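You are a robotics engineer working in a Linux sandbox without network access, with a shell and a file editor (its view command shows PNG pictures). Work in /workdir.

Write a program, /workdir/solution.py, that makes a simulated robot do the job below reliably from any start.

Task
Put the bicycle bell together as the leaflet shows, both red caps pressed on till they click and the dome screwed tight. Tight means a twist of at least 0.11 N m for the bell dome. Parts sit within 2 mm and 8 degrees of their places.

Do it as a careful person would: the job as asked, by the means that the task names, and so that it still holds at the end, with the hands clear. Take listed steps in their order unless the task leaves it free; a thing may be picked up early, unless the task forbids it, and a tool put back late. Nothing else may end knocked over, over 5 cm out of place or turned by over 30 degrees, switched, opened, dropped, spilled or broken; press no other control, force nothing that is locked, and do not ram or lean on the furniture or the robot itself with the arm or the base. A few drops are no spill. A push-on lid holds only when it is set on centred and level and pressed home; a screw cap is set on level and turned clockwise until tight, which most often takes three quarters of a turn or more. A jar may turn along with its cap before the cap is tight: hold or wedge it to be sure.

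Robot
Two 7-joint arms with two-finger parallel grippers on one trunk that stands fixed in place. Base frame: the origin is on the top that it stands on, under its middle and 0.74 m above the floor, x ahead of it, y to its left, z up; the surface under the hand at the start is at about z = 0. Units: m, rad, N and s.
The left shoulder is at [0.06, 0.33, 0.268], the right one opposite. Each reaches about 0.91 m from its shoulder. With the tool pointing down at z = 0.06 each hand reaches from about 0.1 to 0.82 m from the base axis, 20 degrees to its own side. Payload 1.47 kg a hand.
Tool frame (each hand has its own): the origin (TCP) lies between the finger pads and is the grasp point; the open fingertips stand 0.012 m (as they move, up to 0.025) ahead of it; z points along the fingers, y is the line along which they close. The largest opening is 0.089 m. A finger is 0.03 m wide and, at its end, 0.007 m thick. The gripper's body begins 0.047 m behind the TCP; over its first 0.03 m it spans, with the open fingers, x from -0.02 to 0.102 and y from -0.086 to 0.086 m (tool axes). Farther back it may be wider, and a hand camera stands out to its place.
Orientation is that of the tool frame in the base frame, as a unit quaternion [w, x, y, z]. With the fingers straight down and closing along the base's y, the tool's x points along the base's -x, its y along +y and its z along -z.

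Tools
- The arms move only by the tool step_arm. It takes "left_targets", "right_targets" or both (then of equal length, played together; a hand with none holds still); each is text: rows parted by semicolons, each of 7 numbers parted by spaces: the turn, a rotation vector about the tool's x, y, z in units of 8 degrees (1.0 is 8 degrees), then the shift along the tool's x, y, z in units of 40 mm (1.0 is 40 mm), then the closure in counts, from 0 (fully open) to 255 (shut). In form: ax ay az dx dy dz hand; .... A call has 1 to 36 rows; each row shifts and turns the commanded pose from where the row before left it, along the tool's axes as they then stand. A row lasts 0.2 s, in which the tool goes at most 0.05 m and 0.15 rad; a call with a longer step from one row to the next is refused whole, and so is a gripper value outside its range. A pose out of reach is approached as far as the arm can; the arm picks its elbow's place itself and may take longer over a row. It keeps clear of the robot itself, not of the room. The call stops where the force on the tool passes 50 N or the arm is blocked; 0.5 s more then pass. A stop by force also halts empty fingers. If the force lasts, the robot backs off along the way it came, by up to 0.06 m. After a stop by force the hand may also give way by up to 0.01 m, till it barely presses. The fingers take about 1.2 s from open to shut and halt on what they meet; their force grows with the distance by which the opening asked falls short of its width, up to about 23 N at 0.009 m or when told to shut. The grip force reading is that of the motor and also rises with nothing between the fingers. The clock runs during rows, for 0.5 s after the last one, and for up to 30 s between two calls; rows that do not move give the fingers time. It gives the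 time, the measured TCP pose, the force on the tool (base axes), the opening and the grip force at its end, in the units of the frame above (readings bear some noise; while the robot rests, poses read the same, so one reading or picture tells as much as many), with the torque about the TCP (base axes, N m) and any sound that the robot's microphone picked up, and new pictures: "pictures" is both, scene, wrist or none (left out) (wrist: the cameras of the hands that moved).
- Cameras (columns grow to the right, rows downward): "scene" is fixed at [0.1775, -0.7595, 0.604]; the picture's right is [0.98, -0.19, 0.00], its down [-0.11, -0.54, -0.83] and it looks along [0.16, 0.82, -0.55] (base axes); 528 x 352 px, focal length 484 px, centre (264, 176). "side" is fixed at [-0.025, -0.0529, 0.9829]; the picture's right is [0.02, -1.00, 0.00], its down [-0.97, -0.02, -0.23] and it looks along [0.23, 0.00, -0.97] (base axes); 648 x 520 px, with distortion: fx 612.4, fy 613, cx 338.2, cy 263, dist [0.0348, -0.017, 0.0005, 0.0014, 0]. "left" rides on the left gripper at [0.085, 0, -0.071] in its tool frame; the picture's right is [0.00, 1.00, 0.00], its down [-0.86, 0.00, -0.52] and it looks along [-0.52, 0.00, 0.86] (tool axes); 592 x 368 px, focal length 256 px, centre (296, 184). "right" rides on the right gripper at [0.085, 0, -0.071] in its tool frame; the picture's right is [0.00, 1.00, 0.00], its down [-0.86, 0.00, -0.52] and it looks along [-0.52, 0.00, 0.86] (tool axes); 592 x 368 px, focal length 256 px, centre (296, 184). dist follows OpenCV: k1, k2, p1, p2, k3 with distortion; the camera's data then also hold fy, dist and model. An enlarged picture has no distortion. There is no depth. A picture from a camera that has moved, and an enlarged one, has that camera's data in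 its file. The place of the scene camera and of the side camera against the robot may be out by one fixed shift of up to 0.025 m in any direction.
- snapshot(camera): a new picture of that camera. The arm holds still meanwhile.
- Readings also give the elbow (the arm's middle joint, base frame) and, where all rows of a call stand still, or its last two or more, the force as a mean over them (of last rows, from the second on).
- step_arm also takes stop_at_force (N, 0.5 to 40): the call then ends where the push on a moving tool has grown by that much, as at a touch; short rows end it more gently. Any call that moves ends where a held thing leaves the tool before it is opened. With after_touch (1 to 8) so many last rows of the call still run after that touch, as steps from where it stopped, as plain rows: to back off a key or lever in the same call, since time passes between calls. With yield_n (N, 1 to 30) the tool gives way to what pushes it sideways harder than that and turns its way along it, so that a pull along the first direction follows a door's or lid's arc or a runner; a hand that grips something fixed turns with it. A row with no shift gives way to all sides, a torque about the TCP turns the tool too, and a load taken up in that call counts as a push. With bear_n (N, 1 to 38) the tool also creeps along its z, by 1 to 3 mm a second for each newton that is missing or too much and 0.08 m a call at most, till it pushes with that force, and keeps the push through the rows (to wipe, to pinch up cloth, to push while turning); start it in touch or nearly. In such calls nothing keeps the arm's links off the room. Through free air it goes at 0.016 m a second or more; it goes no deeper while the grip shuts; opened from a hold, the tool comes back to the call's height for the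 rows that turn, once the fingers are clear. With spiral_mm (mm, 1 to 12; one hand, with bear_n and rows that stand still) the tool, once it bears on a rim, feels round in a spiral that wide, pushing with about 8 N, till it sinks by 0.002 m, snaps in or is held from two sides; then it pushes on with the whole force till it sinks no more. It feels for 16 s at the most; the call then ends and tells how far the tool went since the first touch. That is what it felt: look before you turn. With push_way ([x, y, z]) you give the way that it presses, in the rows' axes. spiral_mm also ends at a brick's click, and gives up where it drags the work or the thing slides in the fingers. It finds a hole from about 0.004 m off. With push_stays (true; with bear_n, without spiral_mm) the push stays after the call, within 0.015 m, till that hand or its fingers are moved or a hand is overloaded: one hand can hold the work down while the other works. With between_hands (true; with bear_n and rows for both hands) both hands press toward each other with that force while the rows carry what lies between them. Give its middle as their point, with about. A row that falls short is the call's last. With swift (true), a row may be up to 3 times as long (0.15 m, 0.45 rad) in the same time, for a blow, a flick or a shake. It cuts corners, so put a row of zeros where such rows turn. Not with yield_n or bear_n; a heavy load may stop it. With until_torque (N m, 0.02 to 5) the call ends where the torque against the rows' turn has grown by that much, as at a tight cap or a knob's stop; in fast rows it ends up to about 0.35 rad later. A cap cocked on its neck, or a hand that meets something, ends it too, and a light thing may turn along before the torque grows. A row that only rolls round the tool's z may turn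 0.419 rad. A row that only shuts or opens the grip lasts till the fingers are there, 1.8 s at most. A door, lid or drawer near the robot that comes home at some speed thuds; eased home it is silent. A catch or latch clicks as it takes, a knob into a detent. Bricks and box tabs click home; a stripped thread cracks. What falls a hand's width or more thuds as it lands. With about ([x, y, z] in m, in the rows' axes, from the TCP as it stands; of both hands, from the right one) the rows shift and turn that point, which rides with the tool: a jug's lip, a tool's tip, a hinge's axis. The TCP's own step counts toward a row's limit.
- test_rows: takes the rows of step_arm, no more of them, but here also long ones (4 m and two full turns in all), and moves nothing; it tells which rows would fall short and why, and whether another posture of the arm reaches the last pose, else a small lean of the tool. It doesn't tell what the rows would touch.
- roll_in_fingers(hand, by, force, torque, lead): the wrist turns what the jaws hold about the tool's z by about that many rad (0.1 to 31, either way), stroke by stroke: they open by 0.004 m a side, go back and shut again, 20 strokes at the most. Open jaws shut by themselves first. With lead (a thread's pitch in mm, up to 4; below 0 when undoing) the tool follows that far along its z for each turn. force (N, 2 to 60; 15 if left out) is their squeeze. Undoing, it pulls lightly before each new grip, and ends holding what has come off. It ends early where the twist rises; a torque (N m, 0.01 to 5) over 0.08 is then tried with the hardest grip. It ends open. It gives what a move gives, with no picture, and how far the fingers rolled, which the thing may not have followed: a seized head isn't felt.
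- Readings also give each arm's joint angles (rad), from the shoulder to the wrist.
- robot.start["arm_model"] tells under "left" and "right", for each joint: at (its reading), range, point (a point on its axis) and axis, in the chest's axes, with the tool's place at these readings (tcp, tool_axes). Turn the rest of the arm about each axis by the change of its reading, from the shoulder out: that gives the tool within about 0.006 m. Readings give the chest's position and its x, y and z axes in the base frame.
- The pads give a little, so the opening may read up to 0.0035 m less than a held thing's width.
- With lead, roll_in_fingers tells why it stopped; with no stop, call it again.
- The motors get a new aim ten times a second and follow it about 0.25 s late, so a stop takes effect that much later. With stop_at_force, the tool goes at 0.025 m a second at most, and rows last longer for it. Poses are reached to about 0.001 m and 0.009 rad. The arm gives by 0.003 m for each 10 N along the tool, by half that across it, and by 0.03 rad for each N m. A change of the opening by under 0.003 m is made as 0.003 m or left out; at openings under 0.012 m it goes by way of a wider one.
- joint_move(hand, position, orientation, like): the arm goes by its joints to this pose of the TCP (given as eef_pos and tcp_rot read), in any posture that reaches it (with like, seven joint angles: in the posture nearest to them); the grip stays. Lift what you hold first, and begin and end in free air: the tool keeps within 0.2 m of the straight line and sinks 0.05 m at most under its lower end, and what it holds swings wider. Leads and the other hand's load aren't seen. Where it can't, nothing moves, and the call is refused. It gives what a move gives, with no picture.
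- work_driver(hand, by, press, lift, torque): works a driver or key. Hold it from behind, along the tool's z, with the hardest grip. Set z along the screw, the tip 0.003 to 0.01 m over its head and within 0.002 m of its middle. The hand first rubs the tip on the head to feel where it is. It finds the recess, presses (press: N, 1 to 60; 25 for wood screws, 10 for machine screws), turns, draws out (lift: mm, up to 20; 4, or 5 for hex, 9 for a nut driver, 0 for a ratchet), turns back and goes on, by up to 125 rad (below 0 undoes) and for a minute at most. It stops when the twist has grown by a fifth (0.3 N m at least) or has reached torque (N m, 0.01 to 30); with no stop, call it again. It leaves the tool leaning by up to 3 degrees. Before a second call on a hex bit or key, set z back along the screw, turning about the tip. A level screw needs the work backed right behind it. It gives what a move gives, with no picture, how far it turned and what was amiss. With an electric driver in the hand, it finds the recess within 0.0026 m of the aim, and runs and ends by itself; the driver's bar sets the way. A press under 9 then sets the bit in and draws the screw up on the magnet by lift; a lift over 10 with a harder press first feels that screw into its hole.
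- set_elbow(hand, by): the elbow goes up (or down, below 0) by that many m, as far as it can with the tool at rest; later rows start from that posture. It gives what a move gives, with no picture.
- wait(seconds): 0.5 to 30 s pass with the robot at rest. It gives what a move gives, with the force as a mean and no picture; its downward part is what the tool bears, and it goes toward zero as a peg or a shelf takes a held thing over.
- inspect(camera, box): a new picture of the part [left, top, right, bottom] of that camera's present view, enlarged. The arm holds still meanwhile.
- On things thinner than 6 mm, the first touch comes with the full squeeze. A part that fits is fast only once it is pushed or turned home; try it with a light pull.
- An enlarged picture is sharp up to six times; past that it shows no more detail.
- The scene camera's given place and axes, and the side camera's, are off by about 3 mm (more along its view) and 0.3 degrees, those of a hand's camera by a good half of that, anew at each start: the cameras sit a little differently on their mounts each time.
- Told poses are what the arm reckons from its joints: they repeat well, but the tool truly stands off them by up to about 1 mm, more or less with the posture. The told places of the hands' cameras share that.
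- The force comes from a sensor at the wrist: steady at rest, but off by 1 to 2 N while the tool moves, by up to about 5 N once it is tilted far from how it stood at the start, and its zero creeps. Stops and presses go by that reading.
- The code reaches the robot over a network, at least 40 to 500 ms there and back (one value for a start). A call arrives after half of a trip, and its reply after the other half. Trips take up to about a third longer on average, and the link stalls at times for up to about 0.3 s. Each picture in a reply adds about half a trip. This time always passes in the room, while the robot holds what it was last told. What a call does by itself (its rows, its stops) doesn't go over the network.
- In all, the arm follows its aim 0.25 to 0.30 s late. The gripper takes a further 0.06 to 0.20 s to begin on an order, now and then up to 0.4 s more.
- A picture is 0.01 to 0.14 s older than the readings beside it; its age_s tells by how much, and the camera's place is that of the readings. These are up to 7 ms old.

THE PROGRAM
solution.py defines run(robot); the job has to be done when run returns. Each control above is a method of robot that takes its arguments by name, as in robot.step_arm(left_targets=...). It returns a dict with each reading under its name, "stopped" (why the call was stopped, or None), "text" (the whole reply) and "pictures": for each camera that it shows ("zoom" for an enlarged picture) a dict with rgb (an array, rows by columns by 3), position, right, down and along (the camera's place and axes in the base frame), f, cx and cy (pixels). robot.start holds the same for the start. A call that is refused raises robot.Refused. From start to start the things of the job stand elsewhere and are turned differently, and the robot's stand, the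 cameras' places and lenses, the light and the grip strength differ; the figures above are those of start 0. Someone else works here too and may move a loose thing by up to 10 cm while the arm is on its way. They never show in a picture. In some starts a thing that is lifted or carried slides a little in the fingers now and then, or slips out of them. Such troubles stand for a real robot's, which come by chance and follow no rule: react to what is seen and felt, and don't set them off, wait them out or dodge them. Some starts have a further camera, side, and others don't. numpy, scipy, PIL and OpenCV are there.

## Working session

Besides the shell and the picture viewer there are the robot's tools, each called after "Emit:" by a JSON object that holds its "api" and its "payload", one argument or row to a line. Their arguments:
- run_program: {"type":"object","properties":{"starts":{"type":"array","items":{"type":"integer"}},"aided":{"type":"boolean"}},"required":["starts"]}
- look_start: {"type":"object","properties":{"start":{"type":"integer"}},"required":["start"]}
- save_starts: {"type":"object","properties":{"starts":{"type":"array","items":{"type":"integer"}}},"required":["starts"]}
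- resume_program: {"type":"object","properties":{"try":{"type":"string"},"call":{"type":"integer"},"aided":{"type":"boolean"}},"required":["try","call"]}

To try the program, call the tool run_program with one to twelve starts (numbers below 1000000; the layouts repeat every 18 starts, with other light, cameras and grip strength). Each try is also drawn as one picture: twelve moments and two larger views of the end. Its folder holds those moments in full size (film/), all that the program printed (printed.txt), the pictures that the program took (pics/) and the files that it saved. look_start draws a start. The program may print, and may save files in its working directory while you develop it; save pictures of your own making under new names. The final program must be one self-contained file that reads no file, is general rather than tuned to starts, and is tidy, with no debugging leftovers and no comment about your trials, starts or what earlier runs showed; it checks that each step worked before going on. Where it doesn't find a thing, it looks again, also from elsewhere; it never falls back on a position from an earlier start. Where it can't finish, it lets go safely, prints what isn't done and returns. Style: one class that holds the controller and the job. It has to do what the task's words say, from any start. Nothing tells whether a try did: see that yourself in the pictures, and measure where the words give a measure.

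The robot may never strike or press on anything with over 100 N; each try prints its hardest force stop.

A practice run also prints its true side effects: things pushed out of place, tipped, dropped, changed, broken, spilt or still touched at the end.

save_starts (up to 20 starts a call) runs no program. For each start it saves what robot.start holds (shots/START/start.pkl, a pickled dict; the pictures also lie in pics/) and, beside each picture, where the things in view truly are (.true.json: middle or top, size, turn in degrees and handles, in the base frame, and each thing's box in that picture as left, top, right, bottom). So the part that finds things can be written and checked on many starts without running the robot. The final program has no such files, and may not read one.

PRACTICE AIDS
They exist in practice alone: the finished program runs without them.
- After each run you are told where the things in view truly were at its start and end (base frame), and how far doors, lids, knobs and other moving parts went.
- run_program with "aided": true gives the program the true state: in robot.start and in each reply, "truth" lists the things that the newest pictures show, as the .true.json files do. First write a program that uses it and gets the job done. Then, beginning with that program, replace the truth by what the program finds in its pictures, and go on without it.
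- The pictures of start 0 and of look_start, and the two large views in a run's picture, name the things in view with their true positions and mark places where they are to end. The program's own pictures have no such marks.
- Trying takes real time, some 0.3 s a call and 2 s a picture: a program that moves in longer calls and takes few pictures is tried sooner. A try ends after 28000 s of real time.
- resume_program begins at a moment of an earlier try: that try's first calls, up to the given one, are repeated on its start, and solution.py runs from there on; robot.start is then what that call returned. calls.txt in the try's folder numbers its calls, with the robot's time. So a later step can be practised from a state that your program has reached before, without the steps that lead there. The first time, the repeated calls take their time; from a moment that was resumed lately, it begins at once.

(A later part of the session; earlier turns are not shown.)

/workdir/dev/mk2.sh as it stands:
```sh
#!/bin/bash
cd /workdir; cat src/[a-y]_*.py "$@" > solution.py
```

```bash
cd /workdir; cat src/b_vis.py src/b_wsee.py src/b_xkin.py
```

```text
# ---------------------------------------------------------------------------------- fitting
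# A view holds a picture ("rgb", and smoothed as "soft"), its lens ("f", "centre"), the poses of
# the "camera" and the "tool", and the "screens": (shape, pose) pairs that stand in the way.


def project(view, points):
    local = carry(inverse(view["camera"]), points)
    return view["centre"] + view["f"] * local[..., :2] / local[..., 2:]


def ground(view, pixels, z):
    """Where the rays through these pixels meet the level plane at height z."""
    flat = (np.asarray(pixels, float) - view["centre"]) / view["f"]
    rays = np.concatenate([flat, np.ones_like(flat[..., :1])], -1) @ view["camera"][:3, :3].T
    eye = view["camera"][:3, 3]
    return eye + rays * (z - eye[2]) / np.minimum(rays[..., 2:], -1e-3)


def slide(view, where, other, axis):
    """The pose slid along its ray from the camera until it is level with the other along this axis."""
    ray = where[:3, 3] - view["camera"][:3, 3]
    return shift(*ray * ((other - where)[:3, 3] @ axis) / (ray @ axis)) @ where


def crisp(view):
    """The view with soft reflections taken out, for the mirror-bright dome."""
    return {**view, "soft": 2 * (view["soft"] - cv2.GaussianBlur(view["soft"], (0, 0), 2))}


def screened(view, points):
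    covered = np.zeros(len(points), bool)
    for shape, where in view["screens"]:
        covered |= hidden(shape, carry(inverse(where), points), carry(inverse(where), view["camera"][:3, 3]))
    return covered


def trace(view, shape, where, whole=False):
    """The shape's visible edge points, their pixels and normals, and how many it could show."""
    eye = view["camera"][:3, 3]
    edges = outline(shape, carry(inverse(where), eye))
    points = carry(where, edges[:, :3])
    pixels = project(view, points)
    tangents = project(view, carry(where, edges[:, :3] + 0.1 * edges[:, 3:])) - pixels
    normals = tangents[:, ::-1] * [-1, 1] / (np.linalg.norm(tangents, axis=1)[:, None] + 1e-9)
    facing = ~hidden(shape, edges[:, :3], carry(inverse(where), eye))
    framed = ((pixels > 4) & (pixels < np.array(view["rgb"].shape[1::-1]) - 4)).all(1)
    seen = facing & (framed | whole) & ~screened(view, points)
    return points[seen], pixels[seen], normals[seen], facing.sum()


def nearest_edges(view, pixels, normals, span):
    """How far along each normal the nearest clear edge lies, and its contrast."""
    steps = np.arange(-span - 1, span + 1.01, 0.5)
    spots = pixels[:, None] + steps[:, None] * normals[:, None] - 0.5
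    across = normals[:, None, ::-1] * [-1, 1]
    profile = sum(cv2.remap(view["soft"], np.float32(spots + side * across), None, cv2.INTER_LINEAR,
                            borderMode=cv2.BORDER_REPLICATE) for side in (-1.5, 0, 1.5)) / 3
    slope = np.linalg.norm(profile[:, 2:] - profile[:, :-2], axis=2)
    peak = (slope[:, 1:-1] >= slope[:, :-2]) & (slope[:, 1:-1] >= slope[:, 2:])
    merit = np.minimum(slope[:, 1:-1], 0.5) * peak * np.exp(-0.5 * (steps[2:-2] / (0.6 * span)) ** 2)
    rows, best = np.arange(len(pixels)), merit.argmax(1)
    before, top, after = (slope[rows, best + k] for k in range(3))
    offsets = steps[best + 2] + 0.25 * (before - after) / np.minimum(before - 2 * top + after, -1e-6)
    return offsets, np.where(merit.max(1) > 0, top, 0)


def fit(views, shape, guess, slack, start=None, spans=(8, 6, 4, 3, 2.5, 2.5)):
    """Refines a pose against the edges in all views. `slack` is how far it may be from `guess`,
    along and about its own axes. Returns it with the share of its edges that every view shows."""
    where, share = guess if start is None else start, 0.0
    stiffness = np.diag(1 / np.array(slack, float) ** 2)
    for span in spans:
        rates, offsets, weights, share = [], [], [], 1.0
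        for view in views:
            points, pixels, normals, total = trace(view, view.get("shape", shape), where)
            if len(points) < 10:
                return where, 0.0
            offset, contrast = nearest_edges(view, pixels, normals, span)
            local = carry(inverse(view["camera"]), points)
            pull = np.column_stack([normals, -(normals * local[:, :2]).sum(1) / local[:, 2]])
            pull = (pull * view["f"] / local[:, 2:]) @ view["camera"][:3, :3].T @ where[:3, :3]
            rates.append(np.hstack([pull, np.radians(np.cross(carry(inverse(where), points), pull))]))
            offsets.append(offset * (contrast > 0))
            weights.append(np.clip(contrast / 0.4 - 0.2, 0, 1) * min(4, 150 / len(points)))
            share = min(share, np.sum((contrast > 0.16) & (np.abs(offset) < 1.3)) / max(len(points), total / 2))
        rates, offsets, weights = np.vstack(rates), np.concatenate(offsets), np.concatenate(weights)
        gap = inverse(where) @ guess
        gap, step = np.r_[gap[:3, 3], turn_of(gap)], np.zeros(6)
        for _ in range(5):
            trust = weights / (1 + ((offsets - rates @ step) / (span / 3.5)) ** 2)
            step = np.linalg.solve(rates.T * trust @ rates + stiffness, rates.T * trust @ offsets + stiffness @ gap)
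        where = where @ pose(step[:3], step[3:])
    return where, share


def search(view, shape, guesses, radius, keep=3):
    """Slides each guess over the picture, by up to `radius`, and returns the best placings."""
    small = cv2.resize(view["soft"], None, fx=0.5, fy=0.5, interpolation=cv2.INTER_AREA)
    gx, gy = (cv2.Sobel(small, cv2.CV_32F, *order) / 8 for order in ((1, 0), (0, 1)))
    power = (gx * gx + gy * gy).sum(2) + 0.06
    field = np.dstack([(gx * gx - gy * gy).sum(2) / power, 2 * (gx * gy).sum(2) / power])
    field = cv2.GaussianBlur(field, (0, 0), 0.8)
    found = []
    for guess in guesses:
        points, pixels, normals, _ = trace(view, shape, guess, whole=True)
        if len(points) < 10:
            continue
        depth = carry(inverse(view["camera"]), points)[:, 2].mean()
        reach = int(radius * view["f"] / depth / 2) + 1
        size = 2 * reach + 1
        padded = np.pad(field, ((size, size), (size, size), (0, 0)))
        score = np.zeros((size, size), np.float32)
        for (u, v), (nx, ny) in zip((pixels // 2).astype(int) + reach + 1, normals):
            if 0 <= u <= padded.shape[1] - size and 0 <= v <= padded.shape[0] - size:
                score += padded[v:v + size, u:u + size] @ np.float32([nx * nx - ny * ny, 2 * nx * ny])
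        v, u = np.unravel_index(score.argmax(), score.shape)
        move = view["camera"][:3, :3] @ [u - reach, v - reach, 0] * 2 * depth / view["f"]
        found.append((score.max() / len(points) ** 0.7, shift(*move) @ guess))
    return [where for _, where in sorted(found, key=lambda entry: -entry[0])[:keep]]


def sight(view, shape, guesses, radius, slack):
    """The best fit in one view, from guesses that may be up to `radius` off."""
    fits = [fit([view], shape, start, slack) for start in search(view, shape, guesses, radius)]
    return max(fits, key=lambda result: result[1], default=(guesses[0], 0.0))


def cross_sight(views, shape, guesses, radius, slack):
    """The fit in the second of two views, slid along its ray to where the first view's ray crosses."""
    (first, first_share), (where, share) = (sight(view, shape, guesses, radius, slack) for view in views)
    rays = np.array([fitted[:3, 3] - view["camera"][:3, 3] for fitted, view in zip((first, where), views)])
    rays /= np.linalg.norm(rays, axis=1)[:, None]
    gap = (first - where)[:3, 3]
    slides = np.linalg.solve(rays @ rays.T + 0.003 * np.eye(2), rays @ gap)
    if first_share < 0.5 or np.linalg.norm(gap - slides @ rays) > 1.5:
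        return where, min(share, first_share, 0.4)
    return shift(*slides[1] * rays[1]) @ where, share



def fullest(views, shape, starts, slack):
    """The distinct good fits from these starts, those that explain most of the views first."""
    fits = [fit(views, shape, start, slack, spans=(12, 9, 6, 4, 3, 2.5, 2.5)) for start in starts]
    fits.sort(key=lambda result: -result[1] ** 3 * sum(len(trace(view, shape, result[0])[0]) for view in views))
    distinct = []
    for where, share in fits:
        if share > 0.55 and all(np.abs(where - other)[:3, :3].max() > 0.2 for other in distinct):
            distinct.append(where)
    return distinct

# ---------------------------------------------------------------------------------- colours
GRID = 1.5


def ramp(values, low, high):
    return np.clip((values - low) / (high - low), 0, 1)


def colours(view, table):
    """How much each pixel looks like each kind of thing, given the table top's colour."""
    red, green, blue = np.moveaxis(np.log((cv2.GaussianBlur(np.float32(view["rgb"]), (0, 0), 0.6) + 4) / table), 2, 0)
    warm, cool = red - green, blue - green
    grey = ramp(cool, 0.08, 0.18) * ramp(warm, -0.42, -0.32)
    return {"stand": ramp(-warm, 0.33, 0.45), "paper": grey * ramp(green, -0.1, 0.1),
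            "lever": ramp(cv2.medianBlur(np.uint8(np.clip(60 * green + 150, 0, 255)), 41) / 60 - 2.5 - green, 0.4, 0.8)
            * ramp(warm, -0.33, -0.25), "gear": grey * ramp(green, 0.15, 0.4),
            "rotor": ramp(-cool, 0.28, 0.45), "ring": ramp(-cool, 0.06, 0.16) * ramp(-warm, -0.1, 0),
            "cap": ramp(warm, 0.15, 0.35), "dome": grey * ramp(green, -0.7, -0.3)}


def plan_view(view, image, z):
    """The image laid flat on the plane at height z, and the place of each of its cells."""
    xs, ys = np.arange(-20, 620, GRID), view["camera"][1, 3] + np.arange(-450, 450, GRID)
    cells = np.stack([*np.meshgrid(xs, ys, indexing="ij"), np.full((len(xs), len(ys)), z)], -1)
    pixels = np.float32(project(view, cells) - 0.5)
    pixels[carry(inverse(view["camera"]), cells)[..., 2] < 20] = -9
    return cv2.remap(np.float32(image), pixels, None, cv2.INTER_LINEAR), cells


def patches(view, likeness, z, inner, outer):
    """Places where the likeness fills a disc of the inner radius and ends within the outer, with their scores."""
    flat, cells = plan_view(view, likeness, z)
    steps = GRID * np.arange(-int((outer + 8) / GRID), int((outer + 8) / GRID) + 1)
    radius = np.hypot(*np.meshgrid(steps, steps))
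    core, rim = radius <= inner, (radius >= outer) & (radius <= outer + 8)
    score = cv2.filter2D(flat, -1, np.float32(core / core.sum() - 1.5 * rim / rim.sum()))
    found = []
    while score.max() > 0.05 and len(found) < 40:
        best = np.unravel_index(score.argmax(), score.shape)
        found.append((score[best], cells[best]))
        score[np.linalg.norm(cells - cells[best], axis=2) < outer] = 0
    return found


def paper_edge(view, likeness):
    """Points along the near, lower edges of the leaflets that stand on the table."""
    flat, cells = plan_view(view, likeness, 0)
    solid = cv2.morphologyEx(np.uint8(flat > 0.5), cv2.MORPH_CLOSE, np.ones((3, 3), np.uint8))
    count, labels, stats, _ = cv2.connectedComponentsWithStats(solid)
    far = stats[:, cv2.CC_STAT_TOP] * GRID > 300
    sheets = (far & (stats[:, cv2.CC_STAT_AREA] * GRID ** 2 > 5000))[labels]
    columns = np.flatnonzero(sheets.any(0))[::4]
    return cells[sheets.argmax(0)[columns], columns, :2]


def bare_table(view, table):
    """Places round which the table top is seen to be clear."""
    flat, cells = plan_view(view, cv2.GaussianBlur(np.float32(view["rgb"]), (0, 0), 1.5), 0)
    flat = np.log((flat + 4) / table)
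    plain = np.abs(flat - flat[..., 1:2]).max(2) < 0.15
    plain &= np.abs(flat - cv2.GaussianBlur(flat, (0, 0), 7))[..., 1] < 0.13
    clear = cv2.distanceTransform(np.uint8(np.pad(plain, 1)), cv2.DIST_L2, 3)[1:-1, 1:-1] * GRID > 55
    return cells[::14, ::14][clear[::14, ::14], :2]


def table_ends(view):
    """How far to either side the table top is seen to go on, judged by its colour under the hand."""
    flat, cells = plan_view(view, cv2.GaussianBlur(np.float32(view["rgb"]), (0, 0), 1.5), 0)
    flat, ys = flat[(cells[:, 0, 0] > 60) & (cells[:, 0, 0] < 400)], cells[0, :, 1]
    hue = np.log((flat[..., ::2] + 4) / (flat[..., 1:2] + 4))
    usual = np.median(hue[:, np.abs(ys - ys.mean()) < 150].reshape(-1, 2), 0)
    ys = ys[(np.abs(hue - usual).max(2) < 0.1).mean(0) > 0.25]
    return [ys.min(), ys.max()] if len(ys) else []


# ---------------------------------------------------------------------------------- arm and hand
HANDS = ("left", "right")
SIDE = {"left": 1, "right": -1}
WRISTS = (0, 150, -150)
OPEN = 88.9


def arm_chain(arm, angles):
    """The tool's pose at these joint angles, and a point and the axis of every joint."""
    link, points, axes = shift(*arm["chest"]), [], []
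    for point, axis, change in zip(arm["point"], arm["axis"], angles - arm["at"]):
        points.append(carry(link, point))
        axes.append(link[:3, :3] @ axis)
        joint = np.eye(4)
        joint[:3, :3] = cv2.Rodrigues(axis * np.radians(change))[0]
        joint[:3, 3] = point - joint[:3, :3] @ point
        link = link @ joint
    return link @ arm["tool"], np.array(points), np.array(axes)


def joint_angles(arm, goal, wrist):
    """Joint angles that reach the goal with the forearm rolled by `wrist`, or None.
    Unrolled, the wrist lies between shoulder and hand; rolled over, the hand gets nearer the base."""
    x, y = goal[:2, 3] - arm["point"][0, :2]
    bearing, sense = np.degrees(np.arctan2(y, x)), np.sign(arm["axis"][0, 2])
    twist = sense * (bearing - yaw_of(goal))
    angles = np.array([sense * bearing, -20, 0, 130, 0, 70, twist], float)
    if wrist:
        angles += [0.4 * wrist, -10, -0.4 * wrist, 20, wrist, -120, 180]
    free = [0, 1, 2, 3, 5, 6]
    for _ in range(40):
        tool, points, axes = arm_chain(arm, angles)
        error = np.r_[goal[:3, 3] - tool[:3, 3], 4 * turn_of(goal @ inverse(tool))]
        if np.linalg.norm(error) < 0.3:
            angles[[0, 2, 6]] = wrap(angles[[0, 2, 6]])
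            return angles if np.all((angles > arm["range"][:, 0]) & (angles < arm["range"][:, 1])) else None
        rates = np.hstack([np.radians(np.cross(axes, tool[:3, 3] - points)), 4 * axes])[free]
        step = np.linalg.solve(rates @ rates.T + 0.02 * np.eye(6), rates @ error)
        angles[free] += step / max(1, np.abs(step).max() / 20)
    return None


def strain(arm, angles):
    """How awkward a posture is for its joints."""
    margins = np.minimum(angles - arm["range"][:, 0], arm["range"][:, 1] - angles)
    nearness = np.clip(1 - margins / [30, 20, 20, 8, 10, 10, 45], 0, 1)
    return 4 * np.sum(nearness ** 2) + abs(angles[6]) / 300 + 0.5 * bool(angles[4])


def lifted(tool, height):
    """The tool's pose raised as steeply as its fingers can slide off what lies between them."""
    return shift(*height * unit(np.array([0, 0, 1]) - tool[2, 1] * tool[:3, 1])) @ tool


def lowest(where, points):
    return carry(where, points)[:, 2].min()


@cache
def hand_cloud(width):
    """Points on the underside of fingers, gripper body and camera, in the tool frame."""
    def sheet(x0, x1, y0, y1, z):
        xs, ys = np.linspace(x0, x1, int((x1 - x0) / 8) + 2), np.linspace(y0, y1, int((y1 - y0) / 8) + 2)
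        return [(x, side * y, z) for x in xs for y in ys for side in (1, -1)]
    tip, inner = tip_reach(width), width / 2
    return np.array(sheet(-16, 16, inner, inner + 7, tip) + sheet(-8, 8, inner, inner + 13, tip - 8)
                    + sheet(-20, 20, inner, inner + 28, tip - 40) + sheet(-22, 22, 0, inner + 42, -47)
                    + sheet(20, 104, 0, 18, -50) + sheet(-55, 40, 0, 50, -75))
```

```bash
cd /workdir; cat src/c_arm.py
```

```text
# ---------------------------------------------------------------------------------- the job
TRAVEL, ROLL_HEIGHT = 190, 290

# Something to keep clear of: an upright box with rounded corners, or without its halves a cylinder.
Post = namedtuple("Post", "x y radius top half_x half_y turn", defaults=(0, 0, 0))
TRUNK_POSTS = [Post(0, 0, 48, 55), Post(48, 0, 25, 112), Post(-10, 0, 22, 900)]
STAND_POSTS = [Post(0, 0, 29, 32), Post(-38, 1, 3, 14, 0, 6), Post(0, 41.2, 0, -7, 16, 8.5), Post(0, -6, 0, -6, 12, 39),
               Post(0, 0, 0, -63, 32, 61.5), *[Post(x, y, 6, -58) for x in (-23, 23) for y in (-53, 53)]]

# rest: height of the origin on its board or the table; patch: radii of its colour patch;
# period: its turn of symmetry; width, opening: jaws on it and round it; tips: where the
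# fingertips hold it, above its origin; entry: how far it slides down its pin.
Kind = namedtuple("Kind", "shape rest patch period width opening tips entry")
KINDS = {"stand": Kind(STAND, 72, (40, 72), 360, 0, 0, 0, 0),
         "lever": Kind(LEVER, 27, (15, 25), 360, 4, 12.6, -1.5, 9),
         "gear": Kind(GEAR, 29.5, (8, 14), 18, 18.4, 28, -4.3, 9.6),
         "rotor": Kind(ROTOR, 36.5, (12, 23), 180, 12, 21, -8.3, 27),
         "ring": Kind(RING, 25, (7, 11), 0, 14, 22, -5.5, 7),
         "cap": Kind(CAP, 27, (5, 10), 0, 10, 18, -6, 4),
         "dome": Kind(DOME, 0, (21, 33), 0, 57, 68, 3, 24)}
SKINS = {name: skin(kind.shape) for name, kind in KINDS.items() if name != "stand"}

# The boards that the parts come on: two kinds that stand in line along each, and its half width.
BOARDS = (("rotor", "gear", 45), ("cap", "ring", 52))

# The leaflet's steps, each with the part's seat on the stand; the dome's is the start of its thread.
STEPS = [("lever", shift(*LEVER_PIN, 7) @ spin(-10)), ("gear", shift(*GEAR_PIN, 9.5)), ("rotor", shift(z=19.5)),
         *[("ring", shift(*peg, 17)) for peg in PEGS], *[("cap", shift(*peg, 24)) for peg in PEGS],
         ("dome", shift(z=9))]
THREAD, TIGHT = 3.2, 0.18

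# grip: the tool's pose in the frame of the part, once that is turned by `turn` about its own axis;
# release: the hand's pose in which the part is set down, or None if it goes straight to its seat.
Plan = namedtuple("Plan", "cost hand wrist turn grip width opening release")
# where: the part's pose in the tool frame.
Held = namedtuple("Held", "name where plan")


class Hitch(Exception):
    """A step did not work out."""


class BellAssembly:
    """Controller of both arms and their cameras, and the job itself."""

    def __init__(self, robot):
        self.robot, self.state = robot, robot.start
        self.hand = "left"
        self.aim = {hand: self.tool(hand) for hand in HANDS}
        self.closure = dict.fromkeys(HANDS, 0)
        self.arms = {hand: self.read_arm(hand) for hand in HANDS}
        self.told_mount = {hand: inverse(self.tool(hand)) @ self.told_camera(robot.start["pictures"][hand])
                           for hand in HANDS}
        self.mount = dict(self.told_mount)
        self.calibrated = set()
        self.known = {name: [] for name in KINDS}
        self.table = [-500, 500]
        self.table_colour = None
        self.paper, self.bare = np.zeros((0, 2)), np.zeros((0, 2))
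        self.pins, self.boards = [], []
        self.fitted = []
        self.held, self.last_seen = None, None
        self.sounds = ""
        self.setbacks = Counter()

    # ------------------------------------------------------------------------------ readings

    def call(self, control, **arguments):
        """Calls one of the robot's controls and notes any sound that comes with the reply."""
        reply = getattr(self.robot, control)(**arguments)
        self.sounds += " ".join(row for row in reply["text"].splitlines() if "heard" in row)
        return reply

    def read_arm(self, hand):
        model = self.robot.start["arm_model"][hand]
        axes = np.array(model["axis"])
        turn = Rotation.from_matrix(np.array(model["tool_axes"]).T).as_rotvec(degrees=True)
        return {"at": np.degrees(model["at"]), "range": np.degrees(model["range"]),
                "point": 1000 * np.array(model["point"]), "axis": axes / np.linalg.norm(axes, axis=1)[:, None],
                "tool": pose(1000 * np.array(model["tcp"]), turn),
                "chest": 1000 * np.array(self.robot.start["chest position"])}

    def tool(self, hand=None):
        w, x, y, z = self.state[f"{hand or self.hand}_tcp_rot"]
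        return pose(1000 * np.array(self.state[f"{hand or self.hand}_eef_pos"]),
                    Rotation.from_quat([x, y, z, w]).as_rotvec(degrees=True))

    def width(self):
        return 1000 * self.state[f"{self.hand}_grip_width"]

    def force(self):
        return np.array(self.state[f"{self.hand}_force"])

    def twist(self):
        return self.state[f"{self.hand}_torque"][2]

    def angles(self):
        return np.degrees(self.state[f"{self.hand}_joint angles"])

    def wrist(self):
        return min(WRISTS, key=lambda wrist: abs(wrist - self.angles()[4]))

    @staticmethod
    def told_camera(picture):
        axes = Rotation.from_matrix(np.array([picture[key] for key in ("right", "down", "along")]).T)
        return pose(1000 * np.array(picture["position"]), axes.as_rotvec(degrees=True))

    def look(self, at=None, size=None):
        """A view through the working hand's camera, enlarged to show `size` mm around `at`."""
        whole = self.robot.start["pictures"][self.hand]
        if at is None:
            picture = self.call("snapshot", camera=self.hand)["pictures"][self.hand]
        else:
            frame = np.array(whole["rgb"].shape[1::-1])
            x, y, depth = carry(inverse(self.tool() @ self.mount[self.hand]), at)
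            half = frame / 2 * np.clip(size * whole["f"] / depth / frame[1], 1 / 6, 1)
            middle = np.clip([whole["cx"], whole["cy"]] + whole["f"] * np.array([x, y]) / depth, half, frame - half)
            window = [round(v) for v in (*(middle - half), *(middle + half))]
            picture = self.call("inspect", camera=self.hand, box=window)["pictures"]["zoom"]
        tool = self.told_camera(picture) @ inverse(self.told_mount[self.hand])
        rgb = np.asarray(picture["rgb"])
        return {"rgb": rgb, "soft": cv2.GaussianBlur(np.sqrt(np.float32(rgb) + 4), (0, 0), 1),
                "f": picture["f"], "centre": np.array([picture["cx"], picture["cy"]]),
                "camera": tool @ self.mount[self.hand], "tool": tool,
                "screens": [(fingers(self.width(), 0.3), tool @ FINGER_AXES)]}

    # ------------------------------------------------------------------------------ room to move

    def paper_gap(self, points):
        """How far the points stay in front of the leaflets, which lean away from the robot."""
        beside = np.abs(points[:, 1:2] - self.paper[:, 1]) < 15
        return np.min(np.where(beside, self.paper[:, 0] + 0.4 * points[:, 2:] - points[:, :1], 999), initial=999)

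    def posts(self):
        """All that is known to stand on the table."""
        posts = TRUNK_POSTS + self.boards + [Post(*self.arms[hand]["point"][0, :2], 62, 330) for hand in HANDS]
        for stand in self.known["stand"]:
            posts += [Post(*carry(stand, (x, y, 0))[:2], radius, stand[2, 3] + top, half_x, half_y, yaw_of(stand))
                      for x, y, radius, top, half_x, half_y, _ in STAND_POSTS]
        for name in SKINS:
            posts += [Post(*where[:2, 3], KINDS[name].patch[1] - 3, where[2, 3] + (30 if name == "dome" else 6))
                      for where in self.known[name]]
        return posts

    def clearance(self, tool, width, own_pin=None):
        """The least gap between the hand at this pose and the things on the table."""
        x, y, radius, top, half_x, half_y, turn = np.array(self.posts() + [pin for pin in self.pins if pin != own_pin]).T
        points = carry(tool, hand_cloud(width))
        local = (points[:, :1] - x + 1j * (points[:, 1:2] - y)) * np.exp(-1j * np.radians(turn))
        beside = np.hypot(np.maximum(abs(local.real) - half_x, 0), np.maximum(abs(local.imag) - half_y, 0)) - radius
        return min(np.maximum(beside, points[:, 2:] - top).min(), self.paper_gap(points))

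    def room(self, hand, angles):
        """How far the arm stays above the table, and over the stretch of it that has been seen, clear of any wall."""
        tool, joints, _ = arm_chain(self.arms[hand], angles)
        ys = np.vstack([joints[3:], carry(tool, [(0, 0, 0), (70, 0, -70)])])[:, 1]
        return min(ys.min() - min(self.table), max(self.table) - ys.max(), joints[3:, 2].min() + 15) - 90

    def effort(self, hand, goal, wrist):
        """How awkward a pose is for a hand: for its joints, its elbow, and for nearness to the shoulders."""
        angles = joint_angles(self.arms[hand], goal, wrist)
        room = -1 if angles is None else self.room(hand, angles)
        if room < 0:
            return np.inf
        flange_and_camera = carry(goal, [(0, 0, -200), (100, 0, -70)])[:, :2]
        crowding = 0
        for side in HANDS:
            needed = (215, 160) if side != hand else (150 if wrist > 0 else 195, 135)
            distances = np.linalg.norm(flange_and_camera - self.arms[side]["point"][0, :2], axis=1)
            crowding += np.maximum(needed - distances, 0).sum()
        return strain(self.arms[hand], angles) + crowding / 8 + max(0, 50 - room) / 25

    # ------------------------------------------------------------------------------ motion

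    def path(self, goals, pace):
        """Poses that lead from the commanded one straight from goal to goal, `pace` mm at a time,
        in steps that the arm takes without rounding them."""
        path = [self.aim[self.hand]]
        for start, goal in zip([path[0], *goals], goals):
            way = inverse(start) @ goal
            count = int(max(1, np.ceil(np.linalg.norm(way[:3, 3]) / pace), np.ceil(np.linalg.norm(turn_of(way)) / 8)))
            for part in np.arange(1, count + 1) / count:
                step = inverse(path[-1]) @ start @ pose(part * way[:3, 3], part * turn_of(way))
                path.append(path[-1] @ pose(step[:3, 3].round(1), np.degrees(np.radians(turn_of(step)).round(3))))
        return path

    def targets(self, path):
        steps = [inverse(before) @ after for before, after in zip(path, path[1:])]
        rows = [" ".join(f"{v:.5f}" for v in (*turn_of(step) / 8, *step[:3, 3] / 40)) for step in steps]
        return {f"{self.hand}_targets": "; ".join(f"{row} {self.closure[self.hand]}" for row in rows)}

    def in_reach(self, *goals):
        return "fall short" not in self.call("test_rows", **self.targets(self.path(goals, 1000)[:37]))["text"]

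    def move(self, *goals, pace=30, width=None, rest=0, **options):
        """Moves the working hand straight through the goals; tells whether it got there unhindered."""
        if width is not None:
            self.closure[self.hand] = int(np.clip(round(255 * (1 - width / OPEN)), 0, 255))
        path = self.path(goals or [self.aim[self.hand]], pace)
        path += [path[-1]] * rest
        for first in range(0, len(path) - 1, 36):
            stretch = path[first:first + 37]
            self.state = self.call("step_arm", **self.targets(stretch), **options)
            if not self.arrive(stretch):
                return False
        return True

    def arrive(self, path):
        """Whether the last call ran to the end of its path; notes the pose that later rows start from."""
        arrived = not self.state["stopped"] and "out of reach" not in self.state["text"]
        self.aim[self.hand] = path[-1] if arrived else self.tool()
        if self.held and "left the tool" in self.state["text"]:
            name, self.held, self.last_seen = self.held.name, None, self.tool()[:3, 3]
            raise Hitch(f"the {name} has slipped out of the fingers")
        if "on the row's line" in self.state["text"]:
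            way = (path[-1] - path[0])[:3, 3]
            self.aim[self.hand] = shift(*way * (way @ (self.tool() - path[-1])[:3, 3]) / (way @ way + 1e-9)) @ path[-1]
        return arrived

    def rise(self, height=TRAVEL, ahead=-np.inf):
        """Draws the hand up to at least this height, and at least so far ahead of the trunk."""
        x, _, z = self.aim[self.hand][:3, 3]
        if height > z + 1 or ahead > x + 1:
            self.move(shift(max(0, ahead - x), 0, max(0, height - z)) @ self.aim[self.hand])

    def joint_move(self, *route):
        """Goes through these postures in free air if there is room all the way; tells whether it got there."""
        legs = zip([self.angles(), *route], route)
        room = [self.room(self.hand, angles) for leg in legs for angles in np.linspace(*leg, 6)]
        if min(room) < min(0, room[0]):
            return False
        for angles in route:
            goal = arm_chain(self.arms[self.hand], angles)[0]
            x, y, z, w = Rotation.from_matrix(goal[:3, :3]).as_quat().tolist()
            try:
                self.state = self.call("joint_move", hand=self.hand, position=(goal[:3, 3] / 1000).tolist(),
                                       orientation=[w, x, y, z], like=np.radians(angles).tolist())
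            except self.robot.Refused:
                return False
            if not self.arrive([goal]):
                return False
        return True

    def roll_over(self, wrist):
        """Rolls the forearm to this posture, high over the table and in steps that keep the swing known."""
        for x, y in ((330, 250), (330, 120), (330, 380), (400, 150), (400, 300), (380, 30)):
            station = (x, y * SIDE[self.hand], ROLL_HEIGHT)
            ends = [joint_angles(self.arms[self.hand], hand_pose(station, 180 * bool(roll)), roll)
                    for roll in (self.wrist(), wrist)]
            if all(end is not None for end in ends) and self.joint_move(*np.linspace(*ends, 4)):
                return True
        return False

    def swing(self, goal, wrist=0):
        """Carries the hand through free air to above the goal, or to a roomier pose near that."""
        goal = shift(z=max(0, TRAVEL - goal[2, 3])) @ goal
        self.rise(140)
        self.rise(TRAVEL, ahead=170)
        for roll in (0, wrist):
            if self.wrist() not in (wrist, roll) and not self.roll_over(roll):
                return False
        for start in ((TRAVEL, 170), (TRAVEL + 60, 260)):
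            self.rise(*start)
            for ahead, above in ((0, 0), (0, 60), (50, 30), (100, 50), (50, 100), (150, 100)):
                gate = shift(ahead, 0, above) @ goal
                if (self.effort(self.hand, gate, wrist) < 4 + ahead / 50
                        and self.joint_move(joint_angles(self.arms[self.hand], gate, wrist))):
                    return True
        return False

    def park(self):
        """Puts the working hand high on its own side, clear of the work and of the other arm."""
        return self.swing(hand_pose((300, 370 * SIDE[self.hand], 520), 0))

    def use(self, hand):
        if hand != self.hand:
            if not self.park():
                raise Hitch(f"the {self.hand} hand cannot get out of the way")
            self.hand = hand
        if hand not in self.calibrated:
            self.calibrate()

    def outlooks(self, high, near, target, wrist, width):
        """Poses round `high` that show the target clear of the fingers and from another angle than `near`."""
        def ray(tool):
            way = target - (tool @ self.mount[self.hand])[:3, 3]
            return way / np.linalg.norm(way)

        found = []
        for x, y in product((-70, -45, -20, 20), (0, 60, -60)):
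            outlook = shift(*(spin(yaw_of(high))[:3, :2] @ (x, y))) @ high
            _, down, along = ray(outlook) @ (outlook @ self.mount[self.hand])[:3, :3]
            parallax = np.degrees(np.arccos(min(1, ray(outlook) @ ray(near))))
            if -0.56 < down / along < 0.1 * bool(y) and self.clearance(outlook, width) > 10:
                found.append((max(0, 28 - parallax) / 6 + abs(y) / 120 + self.effort(self.hand, outlook, wrist), outlook))
        return [outlook for cost, outlook in sorted(found, key=lambda entry: entry[0]) if cost < np.inf]

    def hover(self, goal, wrist, lift, target, size, width=None):
        """Brings the hand to `lift` over the goal, with one view of the target from high up and
        another from there. Returns both views and the way back, or None if there is no way."""
        high, near = lifted(goal, max(95, 145 - goal[2, 3])), lifted(goal, lift)
        outlooks = self.outlooks(high, near, target, wrist, width or self.width())
        if not (outlooks and self.swing(outlooks[0], wrist)):
            return None
        for outlook in outlooks[:3]:
            way = [outlook, lifted(near, 45), near]
            if self.in_reach(*way, goal):
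                if not self.move(outlook, width=width):
                    return None
                first = self.look(target, size)
                if not self.move(*way[1:], pace=20, rest=1):
                    return None
                return [first, self.look(target, size)], way[::-1]
        return None
```

```bash
cd /workdir; cat src/d_find.py; cat dev/dbg.py; cat dev/summ.py
```

```text
    # ------------------------------------------------------------------------------ finding

    def calibrate(self):
        """Finds how the camera truly sits on the hand from pictures of its own fingers."""
        for y in (0, 150, -150):
            self.swing(hand_pose((340, SIDE[self.hand] * (200 + y), 340), 0, 12))
            views = []
            for width in (60, 24):
                self.move(width=width)
                view = self.look(carry(self.tool(), (0, 0, 8)), 55)
                views.append({**view, "screens": [], "shape": fingers(self.width()),
                              "camera": self.told_mount[self.hand]})
            start = search(views[1], views[1]["shape"], [FINGER_AXES], 6)[0]
            where, share = max((fit(views, None, FINGER_AXES, (2, 2, 2, 0.2, 0.2, 0.05), start @ shift(x=along),
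                                    (12, 10, 8, 6, 4, 3, 2.5, 2.5)) for along in (-3, 0, 3)),
                               key=lambda result: result[1])
            if share > 0.55:
                self.mount[self.hand] = FINGER_AXES @ inverse(where) @ self.told_mount[self.hand]
                self.calibrated.add(self.hand)
                return
        raise Hitch(f"the {self.hand} camera does not show its fingers")

    def assembly(self):
        """The stand and the parts on it, as (shape, pose) pairs."""
        return [(KINDS[name].shape, stand @ seat) for stand in self.known["stand"]
                for name, seat in [("stand", np.eye(4)), *self.fitted]]

    @staticmethod
    def identify(name, view, place):
        """Fits a kind of thing that stands upright near a place, turned any way."""
        kind = KINDS[name]
        upright, radius = shift(place[0], place[1], kind.rest), 12 + kind.patch[1] / 2
        if name == "dome":
            leaning = [upright @ shift(z=6) @ spin(a) @ pose(turn=(14, 0, 0)) @ spin(-a) for a in range(0, 360, 45)]
            return sight(crisp(view), DOME, [upright, *leaning], radius, (5, 5, 2, 4, 4, 0.1))
        guesses = [upright @ spin(angle) for angle in range(0, kind.period or 1, 6 if name == "gear" else 9)]
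        return sight(view, kind.shape, guesses, radius, (5, 5, 1.5, 0.3, 0.3, 10 if kind.period else 0.1))

    def overview(self, y, x=340, facing=0):
        """Looks over the table from one station. Returns the view and what its pixels look like."""
        self.use("left")
        self.rise(140)
        self.move(width=0)
        self.swing(hand_pose((x, y, 320), facing, 12))
        view = self.look()
        view["screens"] = [(fingers(0, 1), view["tool"] @ FINGER_AXES)]
        if facing == 0:
            self.table_colour = np.median(np.float32(view["rgb"][60:230]).reshape(-1, 3), 0) + 4
        self.bare = np.vstack([self.bare, bare_table(view, self.table_colour)])
        return view, colours(view, self.table_colour)

    def candidates(self, name, view, likeness, near):
        """Places in a view that may hold a thing of this kind, the best and those nearest to `near` first."""
        found = patches(view, likeness[name], 20, *KINDS[name].patch)
        found.sort(key=lambda entry: (1 + np.sum((entry[1] - near)[:2] ** 2) / 150 ** 2) / entry[0])
        return [place for _, place in found
                if place[0] > 30 and not screened(view, [place])[0] and self.paper_gap(place[None]) > 0]

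    def is_taken(self, place, names):
        return any(np.linalg.norm(where[:2, 3] - place[:2]) < KINDS[name].patch[1] + 4
                   for name in names for where in self.known[name])

    def close_look(self, name, place, margin=0):
        view = self.look(place + (0, 0, 25 * (name == "stand")), 2.6 * KINDS[name].patch[1] + 20 + margin)
        return {**view, "screens": view["screens"] + self.assembly()}

    def scan(self, y, wanted):
        """Takes a close look at whatever may be wanted of the things in view from one station."""
        view, likeness = self.overview(y)
        self.paper = np.vstack([self.paper, paper_edge(view, likeness["paper"])])
        for name, count in wanted.items():
            near = self.known["stand"][0][:3, 3] if self.known["stand"] else (240, y, 0)
            view, misses = {**view, "screens": view["screens"][:1] + self.assembly()}, 0
            for place in self.candidates(name, view, likeness, near):
                if len(self.known[name]) < count and misses < 4 and not self.is_taken(place, SKINS):
                    where, share = self.identify(name, self.close_look(name, place), place)
                    if share > 0.62:
                        self.known[name].append(where)
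                    else:
                        misses += 1

    def survey(self):
        """Goes from station to station until the stand and all parts are known, and notes their boards."""
        def missing():
            wanted = Counter(["stand", *[name for name, _ in reversed(STEPS)]])
            return {name: count for name, count in wanted.items() if len(self.known[name]) < count}

        for y in (200, -60, 330, -300, 80, 450):
            if not self.known["stand"]:
                self.scan(y, missing())
        if not self.known["stand"]:
            raise Hitch("the bell's stand is not to be seen")
        for offset in (-120, 120, 0, -270, 270, -190, 190):
            if missing():
                self.scan(self.known["stand"][0][1, 3] + offset, missing())
        self.pins = [Post(*where[:2, 3], *((16, 20) if name == "lever" else (4, 28)))
                     for name in SKINS if name != "dome" for where in self.known[name]]
        for first, second, half in BOARDS:
            if self.known[first] and self.known[second]:
                start, middle = (np.mean(self.known[name], 0)[:2, 3] for name in (first, second))
                x, y = unit(middle - start)
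                self.boards.append(Post(*middle + (14 * x, 14 * y), 1, 6, 90, half, np.degrees(np.arctan2(y, x))))

    def examine(self, name, place):
        """The pose of a part that may lie any way up near a place, from two views; None if it is not there."""
        kind, station = KINDS[name], self.aim[self.hand]
        middle = (SKINS[name].min(0) + SKINS[name].max(0)) / 2
        prepare = crisp if name == "dome" else dict
        slack = (10, 10, 10, 15, 15, 15 if kind.period else 0.1)
        first = prepare(self.close_look(name, place))
        guesses = [shift(*place) @ way_up @ shift(*-middle) for way_up in ways_up(kind.period)]
        fits = fullest([first], kind.shape, search(first, kind.shape, guesses, 10, 120), slack)[:12]
        for aside in (station @ shift(y=100), station @ shift(y=-100)):
            if fits and self.in_reach(aside) and self.move(aside):
                views = [prepare(self.close_look(name, fits[0][:3, 3], 25)), first]
                crossed = [cross_sight(views, kind.shape, [where], 20, slack)[0] for where in fits]
                for where in fullest(views, kind.shape, crossed, slack):
                    return where
        return None

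    def find(self, name, near):
        """Looks from several sides for one more part of this kind, first of all round `near`."""
        x, y = max(230, near[0]), near[1]
        for station in ((y + 90,), (y - 90,), (y, x, -90), (y, x, 90), (y + 200,), (y - 200,)):
            view, likeness = self.overview(*station)
            places = [place for place in self.candidates(name, view, likeness, near) if not self.is_taken(place, [name])]
            for place in places[:3]:
                where = self.examine(name, place)
                if where is not None and not self.is_taken(where[:3, 3], [name]):
                    self.known[name].insert(0, where)
                    return
        raise Hitch(f"the {name} is not to be seen")


# ======================= development only
import re, pickle, os, sys, traceback, time
np.set_printoptions(precision=2, suppress=True, linewidth=200)
LOG = []; DEPTH = [0]; BOT = [None]; _out = open('trace.txt', 'w')
def P(*a): print(*a, file=_out, flush=True)
def vec(T): return np.r_[T[:3, 3], turn_of(T)]
def _name(shape):
    return next((k for k, v in KINDS.items() if v.shape is shape), 'fingers' if shape is None else 'other')
def _wrapfit(f, multi):
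    def g(views, shape, *a, **k):
        DEPTH[0] += 1
        try: r = f(views, shape, *a, **k)
        finally: DEPTH[0] -= 1
        if DEPTH[0] == 0:
            vs = views if multi else [views]
            guess = a[0] if f.__name__ == 'fit' else a[0][0]
            P(f'   {f.__name__} {_name(shape)} v{[v["id"] for v in vs]} at', r[0][:3, 3], 'yaw %.1f tilt %.1f q %.2f' % (yaw_of(r[0]), tilt_of(r[0]), r[1]), 'd', vec(inverse(guess) @ r[0]))
            for v in vs:
                LOG[v['id']]['fits'].append((_name(shape), r[0], r[1], np.float32(trace(v, v.get('shape', shape), r[0])[1]), [(_name(s), T) for s, T in v['screens']]))
        return r
    return g
fit = _wrapfit(fit, True); sight = _wrapfit(sight, False); cross_sight = _wrapfit(cross_sight, True)
class Dbg(BellAssembly):
    def look(self, at=None, size=None):
        v = super().look(at, size); v['id'] = len(LOG)
        LOG.append({**{k: v[k] for k in ('rgb', 'f', 'centre', 'camera', 'tool')}, 'w': self.width(), 'hand': self.hand, 'mount': self.mount[self.hand], 'fits': [], 'name': sys._getframe(1).f_code.co_name})
        return v
    def _say(self, what, goal, ok):
        h = self.hand; s = self.state
        t = s['text']; snd = ' '.join(l for l in t.split('\n') if not any(l.startswith(p) for p in ('time_s', 'left_', 'right_', 'chest', 'head')) and l.strip())
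        P(f"{s['time_s']:.0f} {what} {h[0]}", goal[:3, 3].round(1), '%.0f' % yaw_of(goal), 'err', (inverse(goal) @ self.tool())[:3, 3].round(1), 'F', (self.force() @ goal[:3, :3]).round(1), 'Tz %.2f w %.1f' % (s[h + '_torque'][2], self.width()),
          *([np.degrees(s[h + '_joint angles']).round().astype(int)] if what == 'swing' or not ok else []), '' if ok else 'FAIL', re.sub(r'(left|right) joints allow.*?\]', '', snd).replace('the force on the tool changed by as much as was asked', 'touch').replace("; the commanded pose now lies on the row's line, as far along as the tool got", '')[:500])
    def move(self, *goals, **k):
        if getattr(self, 'pending', None) is not None and self.held and k.get('pace') == 20:
            self.pending -= 1
            if self.pending < 0:
                self.pending = None; path = self.path(goals, 20); path = path[1:1 + int(RNG.integers(1, len(path)))]
                self.move(*path, pace=21); name, self.held, self.last_seen = self.held.name, None, self.tool()[:3, 3]
                self.move(width=self.width() + 8); P('DROPPED', name, self.tool()[:3, 3].round()); raise Hitch('test drop')
        g = goals[-1] if goals else self.aim[self.hand]
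        ok = super().move(*goals, **k); self._say('spiral' if 'spiral_mm' in k else 'move', g, ok); return ok
    def joint_move(self, *route):
        t = self.state['time_s']; WHY[0] = 'own'; ok = super().joint_move(*route); goal = arm_chain(self.arms[self.hand], route[-1])[0]
        if t != self.state['time_s']: self._say('swing', goal, ok)
        if not ok: P('   refused', self.hand, goal[:3, 3].round(), round(yaw_of(goal)), route[-1].round(), len(route), WHY[0])
        return ok
    def call(self, control, **a):
        r = super().call(control, **a)
        if 'heard' in r['text'] and control not in ('step_arm', 'joint_move'): P('   HEARD in', control, [l for l in r['text'].splitlines() if 'heard' in l])
        return r
    def in_reach(self, *goals):
        ok = super().in_reach(*goals)
        if not ok: P('   no reach', self.hand, self.wrist(), goals[-1][:3, 3].round(), round(yaw_of(goals[-1])))
        return ok
    def plans(self, name, *a):
        t = time.process_time(); r = super().plans(name, *a)
        P('   plans', len(r), '%.1fs' % (time.process_time() - t), [(round(float(p.cost), 1), p.hand[0], p.wrist, p.turn, round(tilt_of(p.grip)) - 180) for p in sorted(r, key=lambda p: p.cost)[:3]]); return r
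    def relays(self, name, where):
        t = time.process_time(); r = super().relays(name, where)
        P('   relays', len(r), '%.1fs' % (time.process_time() - t), [(round(float(p.cost), 1), p.hand[0], p.wrist, p.width, 'lean', round(180 - tilt_of(where @ p.grip)), round(180 - tilt_of(p.release)), 'tilt', round(tilt_of(where)), round(tilt_of(p.release @ inverse(p.grip))), 'fall', round(lowest(p.release @ inverse(p.grip), SKINS[name]))) for p in sorted(r, key=lambda p: p.cost)[:2]]); return r
    def examine(self, name, place):
        DEPTH[0] += 1; n = len(LOG)
        try: r = super().examine(name, place)
        finally: DEPTH[0] -= 1
        P('   EXAMINE', name, place.round(), f'v{n}-{len(LOG) - 1}', *(['none'] if r is None else [r[:3, 3], 'yaw %.0f tilt %.0f low %.1f' % (yaw_of(r), tilt_of(r), lowest(r, SKINS[name]))]))
        if r is not None:
            for d in LOG[n:]:
                v = {**d, 'screens': [], 'soft': cv2.GaussianBlur(np.sqrt(np.float32(d['rgb']) + 4), (0, 0), 1)}
                d['fits'].append((name, r, 0, np.float32(trace(v, KINDS[name].shape, r)[1]), []))
        return r
    def set_down(self):
        n, w, p = self.held
        P('== SETDOWN', n, *([] if p.release is None else [p.release[:3, 3].round(), 'w', p.width, 'lean', round(180 - tilt_of(p.release)), 'tilt', round(tilt_of(p.release @ w)), 'fall', round(lowest(p.release @ w, SKINS[n]))])); return super().set_down()
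    def fit_part(self, name, seat):
        self.pending = int(RNG.integers(2)) if RNG.random() < DROP.get(name, 0) else None
        return super().fit_part(name, seat)
    def pick(self, name, *a):
        P('== pick', name); return super().pick(name, *a)
    def place(self, name, *a):
        P('== place', name, vec(self.held.where)); return super().place(name, *a)
WHY = ['']
class Proxy:
    def __init__(self, r): self._r = r
    def __getattr__(self, k): return getattr(self._r, k)
    def joint_move(self, **k):
        try: return self._r.joint_move(**k)
        except self._r.Refused as e:
            WHY[0] = str(e)[:150]; raise
DROP = {}
def run(robot):
    global RNG
    RNG = np.random.default_rng(int(np.asarray(robot.start['pictures']['left']['rgb']).sum()))
    try:
        Dbg(Proxy(robot)).run()
    except Exception:
        P(traceback.format_exc()); print(traceback.format_exc().splitlines()[-1])
    pickle.dump(LOG, open('log.pkl', 'wb'))
import sys,glob,re
for f in sorted(glob.glob(f'/workdir/runs/{int(sys.argv[1]):03d}_start*/trace.txt')):
    L=open(f).read().split('\n'); out=[]; cur=None; minq=(9,'')
    for i,l in enumerate(L):
        if l.startswith('== place'): cur=[l.split()[2],0]; out.append(cur)
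        if l.startswith('== pick') or l.startswith('SEATED'): cur=None
        if cur and l.startswith('   fit ') and not L[i-1].startswith('   fit '): cur[1]+=1
    snaps=[re.search(r'F \[(.*?)\]',l).group(1).split()[2] for l in L if 'heard: snap' in l and 'F [' in l]
    other=[l[l.index('heard'):][:30] for l in L if 'heard' in l and 'snap' not in l]
    k=[i for i,l in enumerate(L) if l.startswith('SEATED dome')]
    tz=[re.search(r'Tz (\S+)',l).group(1) for l in L[k[0]-9:k[0]-4] if 'Tz' in l] if k else ''
    qs={}
    for l in L:
        m=re.match(r'   (cross_sight|fit) (\w+) .* q (\S+)',l)
        if m and m.group(2)!='fingers' and m.groups()[:2]!=('fit','gear'): qs[m.group(2)]=min(qs.get(m.group(2),9),float(m.group(3)))
    sq=[(l.split()[1],l.split()[-1]) for l in L if l.startswith('SEATED') and float(l.split()[-1])<.68]
    print(f.split('/')[-2][4:],'tries',[n-1 for _,n in out],'snap',snaps,other,'Tz',tz,'\n    minq',{k:v for k,v in qs.items() if v<.66},'seat',sq,'turn',[round(float(l.split()[-1])) for l in L if l.startswith('TURN')],'refused',sum('refused' in l for l in L),'noreach',sum('no reach' in l for l in L),'press',[l[l.index('hardest'):][:60] for l in L if 'hardest' in l][:2],[l[6:] for l in L if l.startswith('HITCH')])
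```

```bash
cd /workdir; cp -r src src_v3; dev/mk2.sh dev/dbg.py; python3 -c "import solution"
```

```text
(no output)
```

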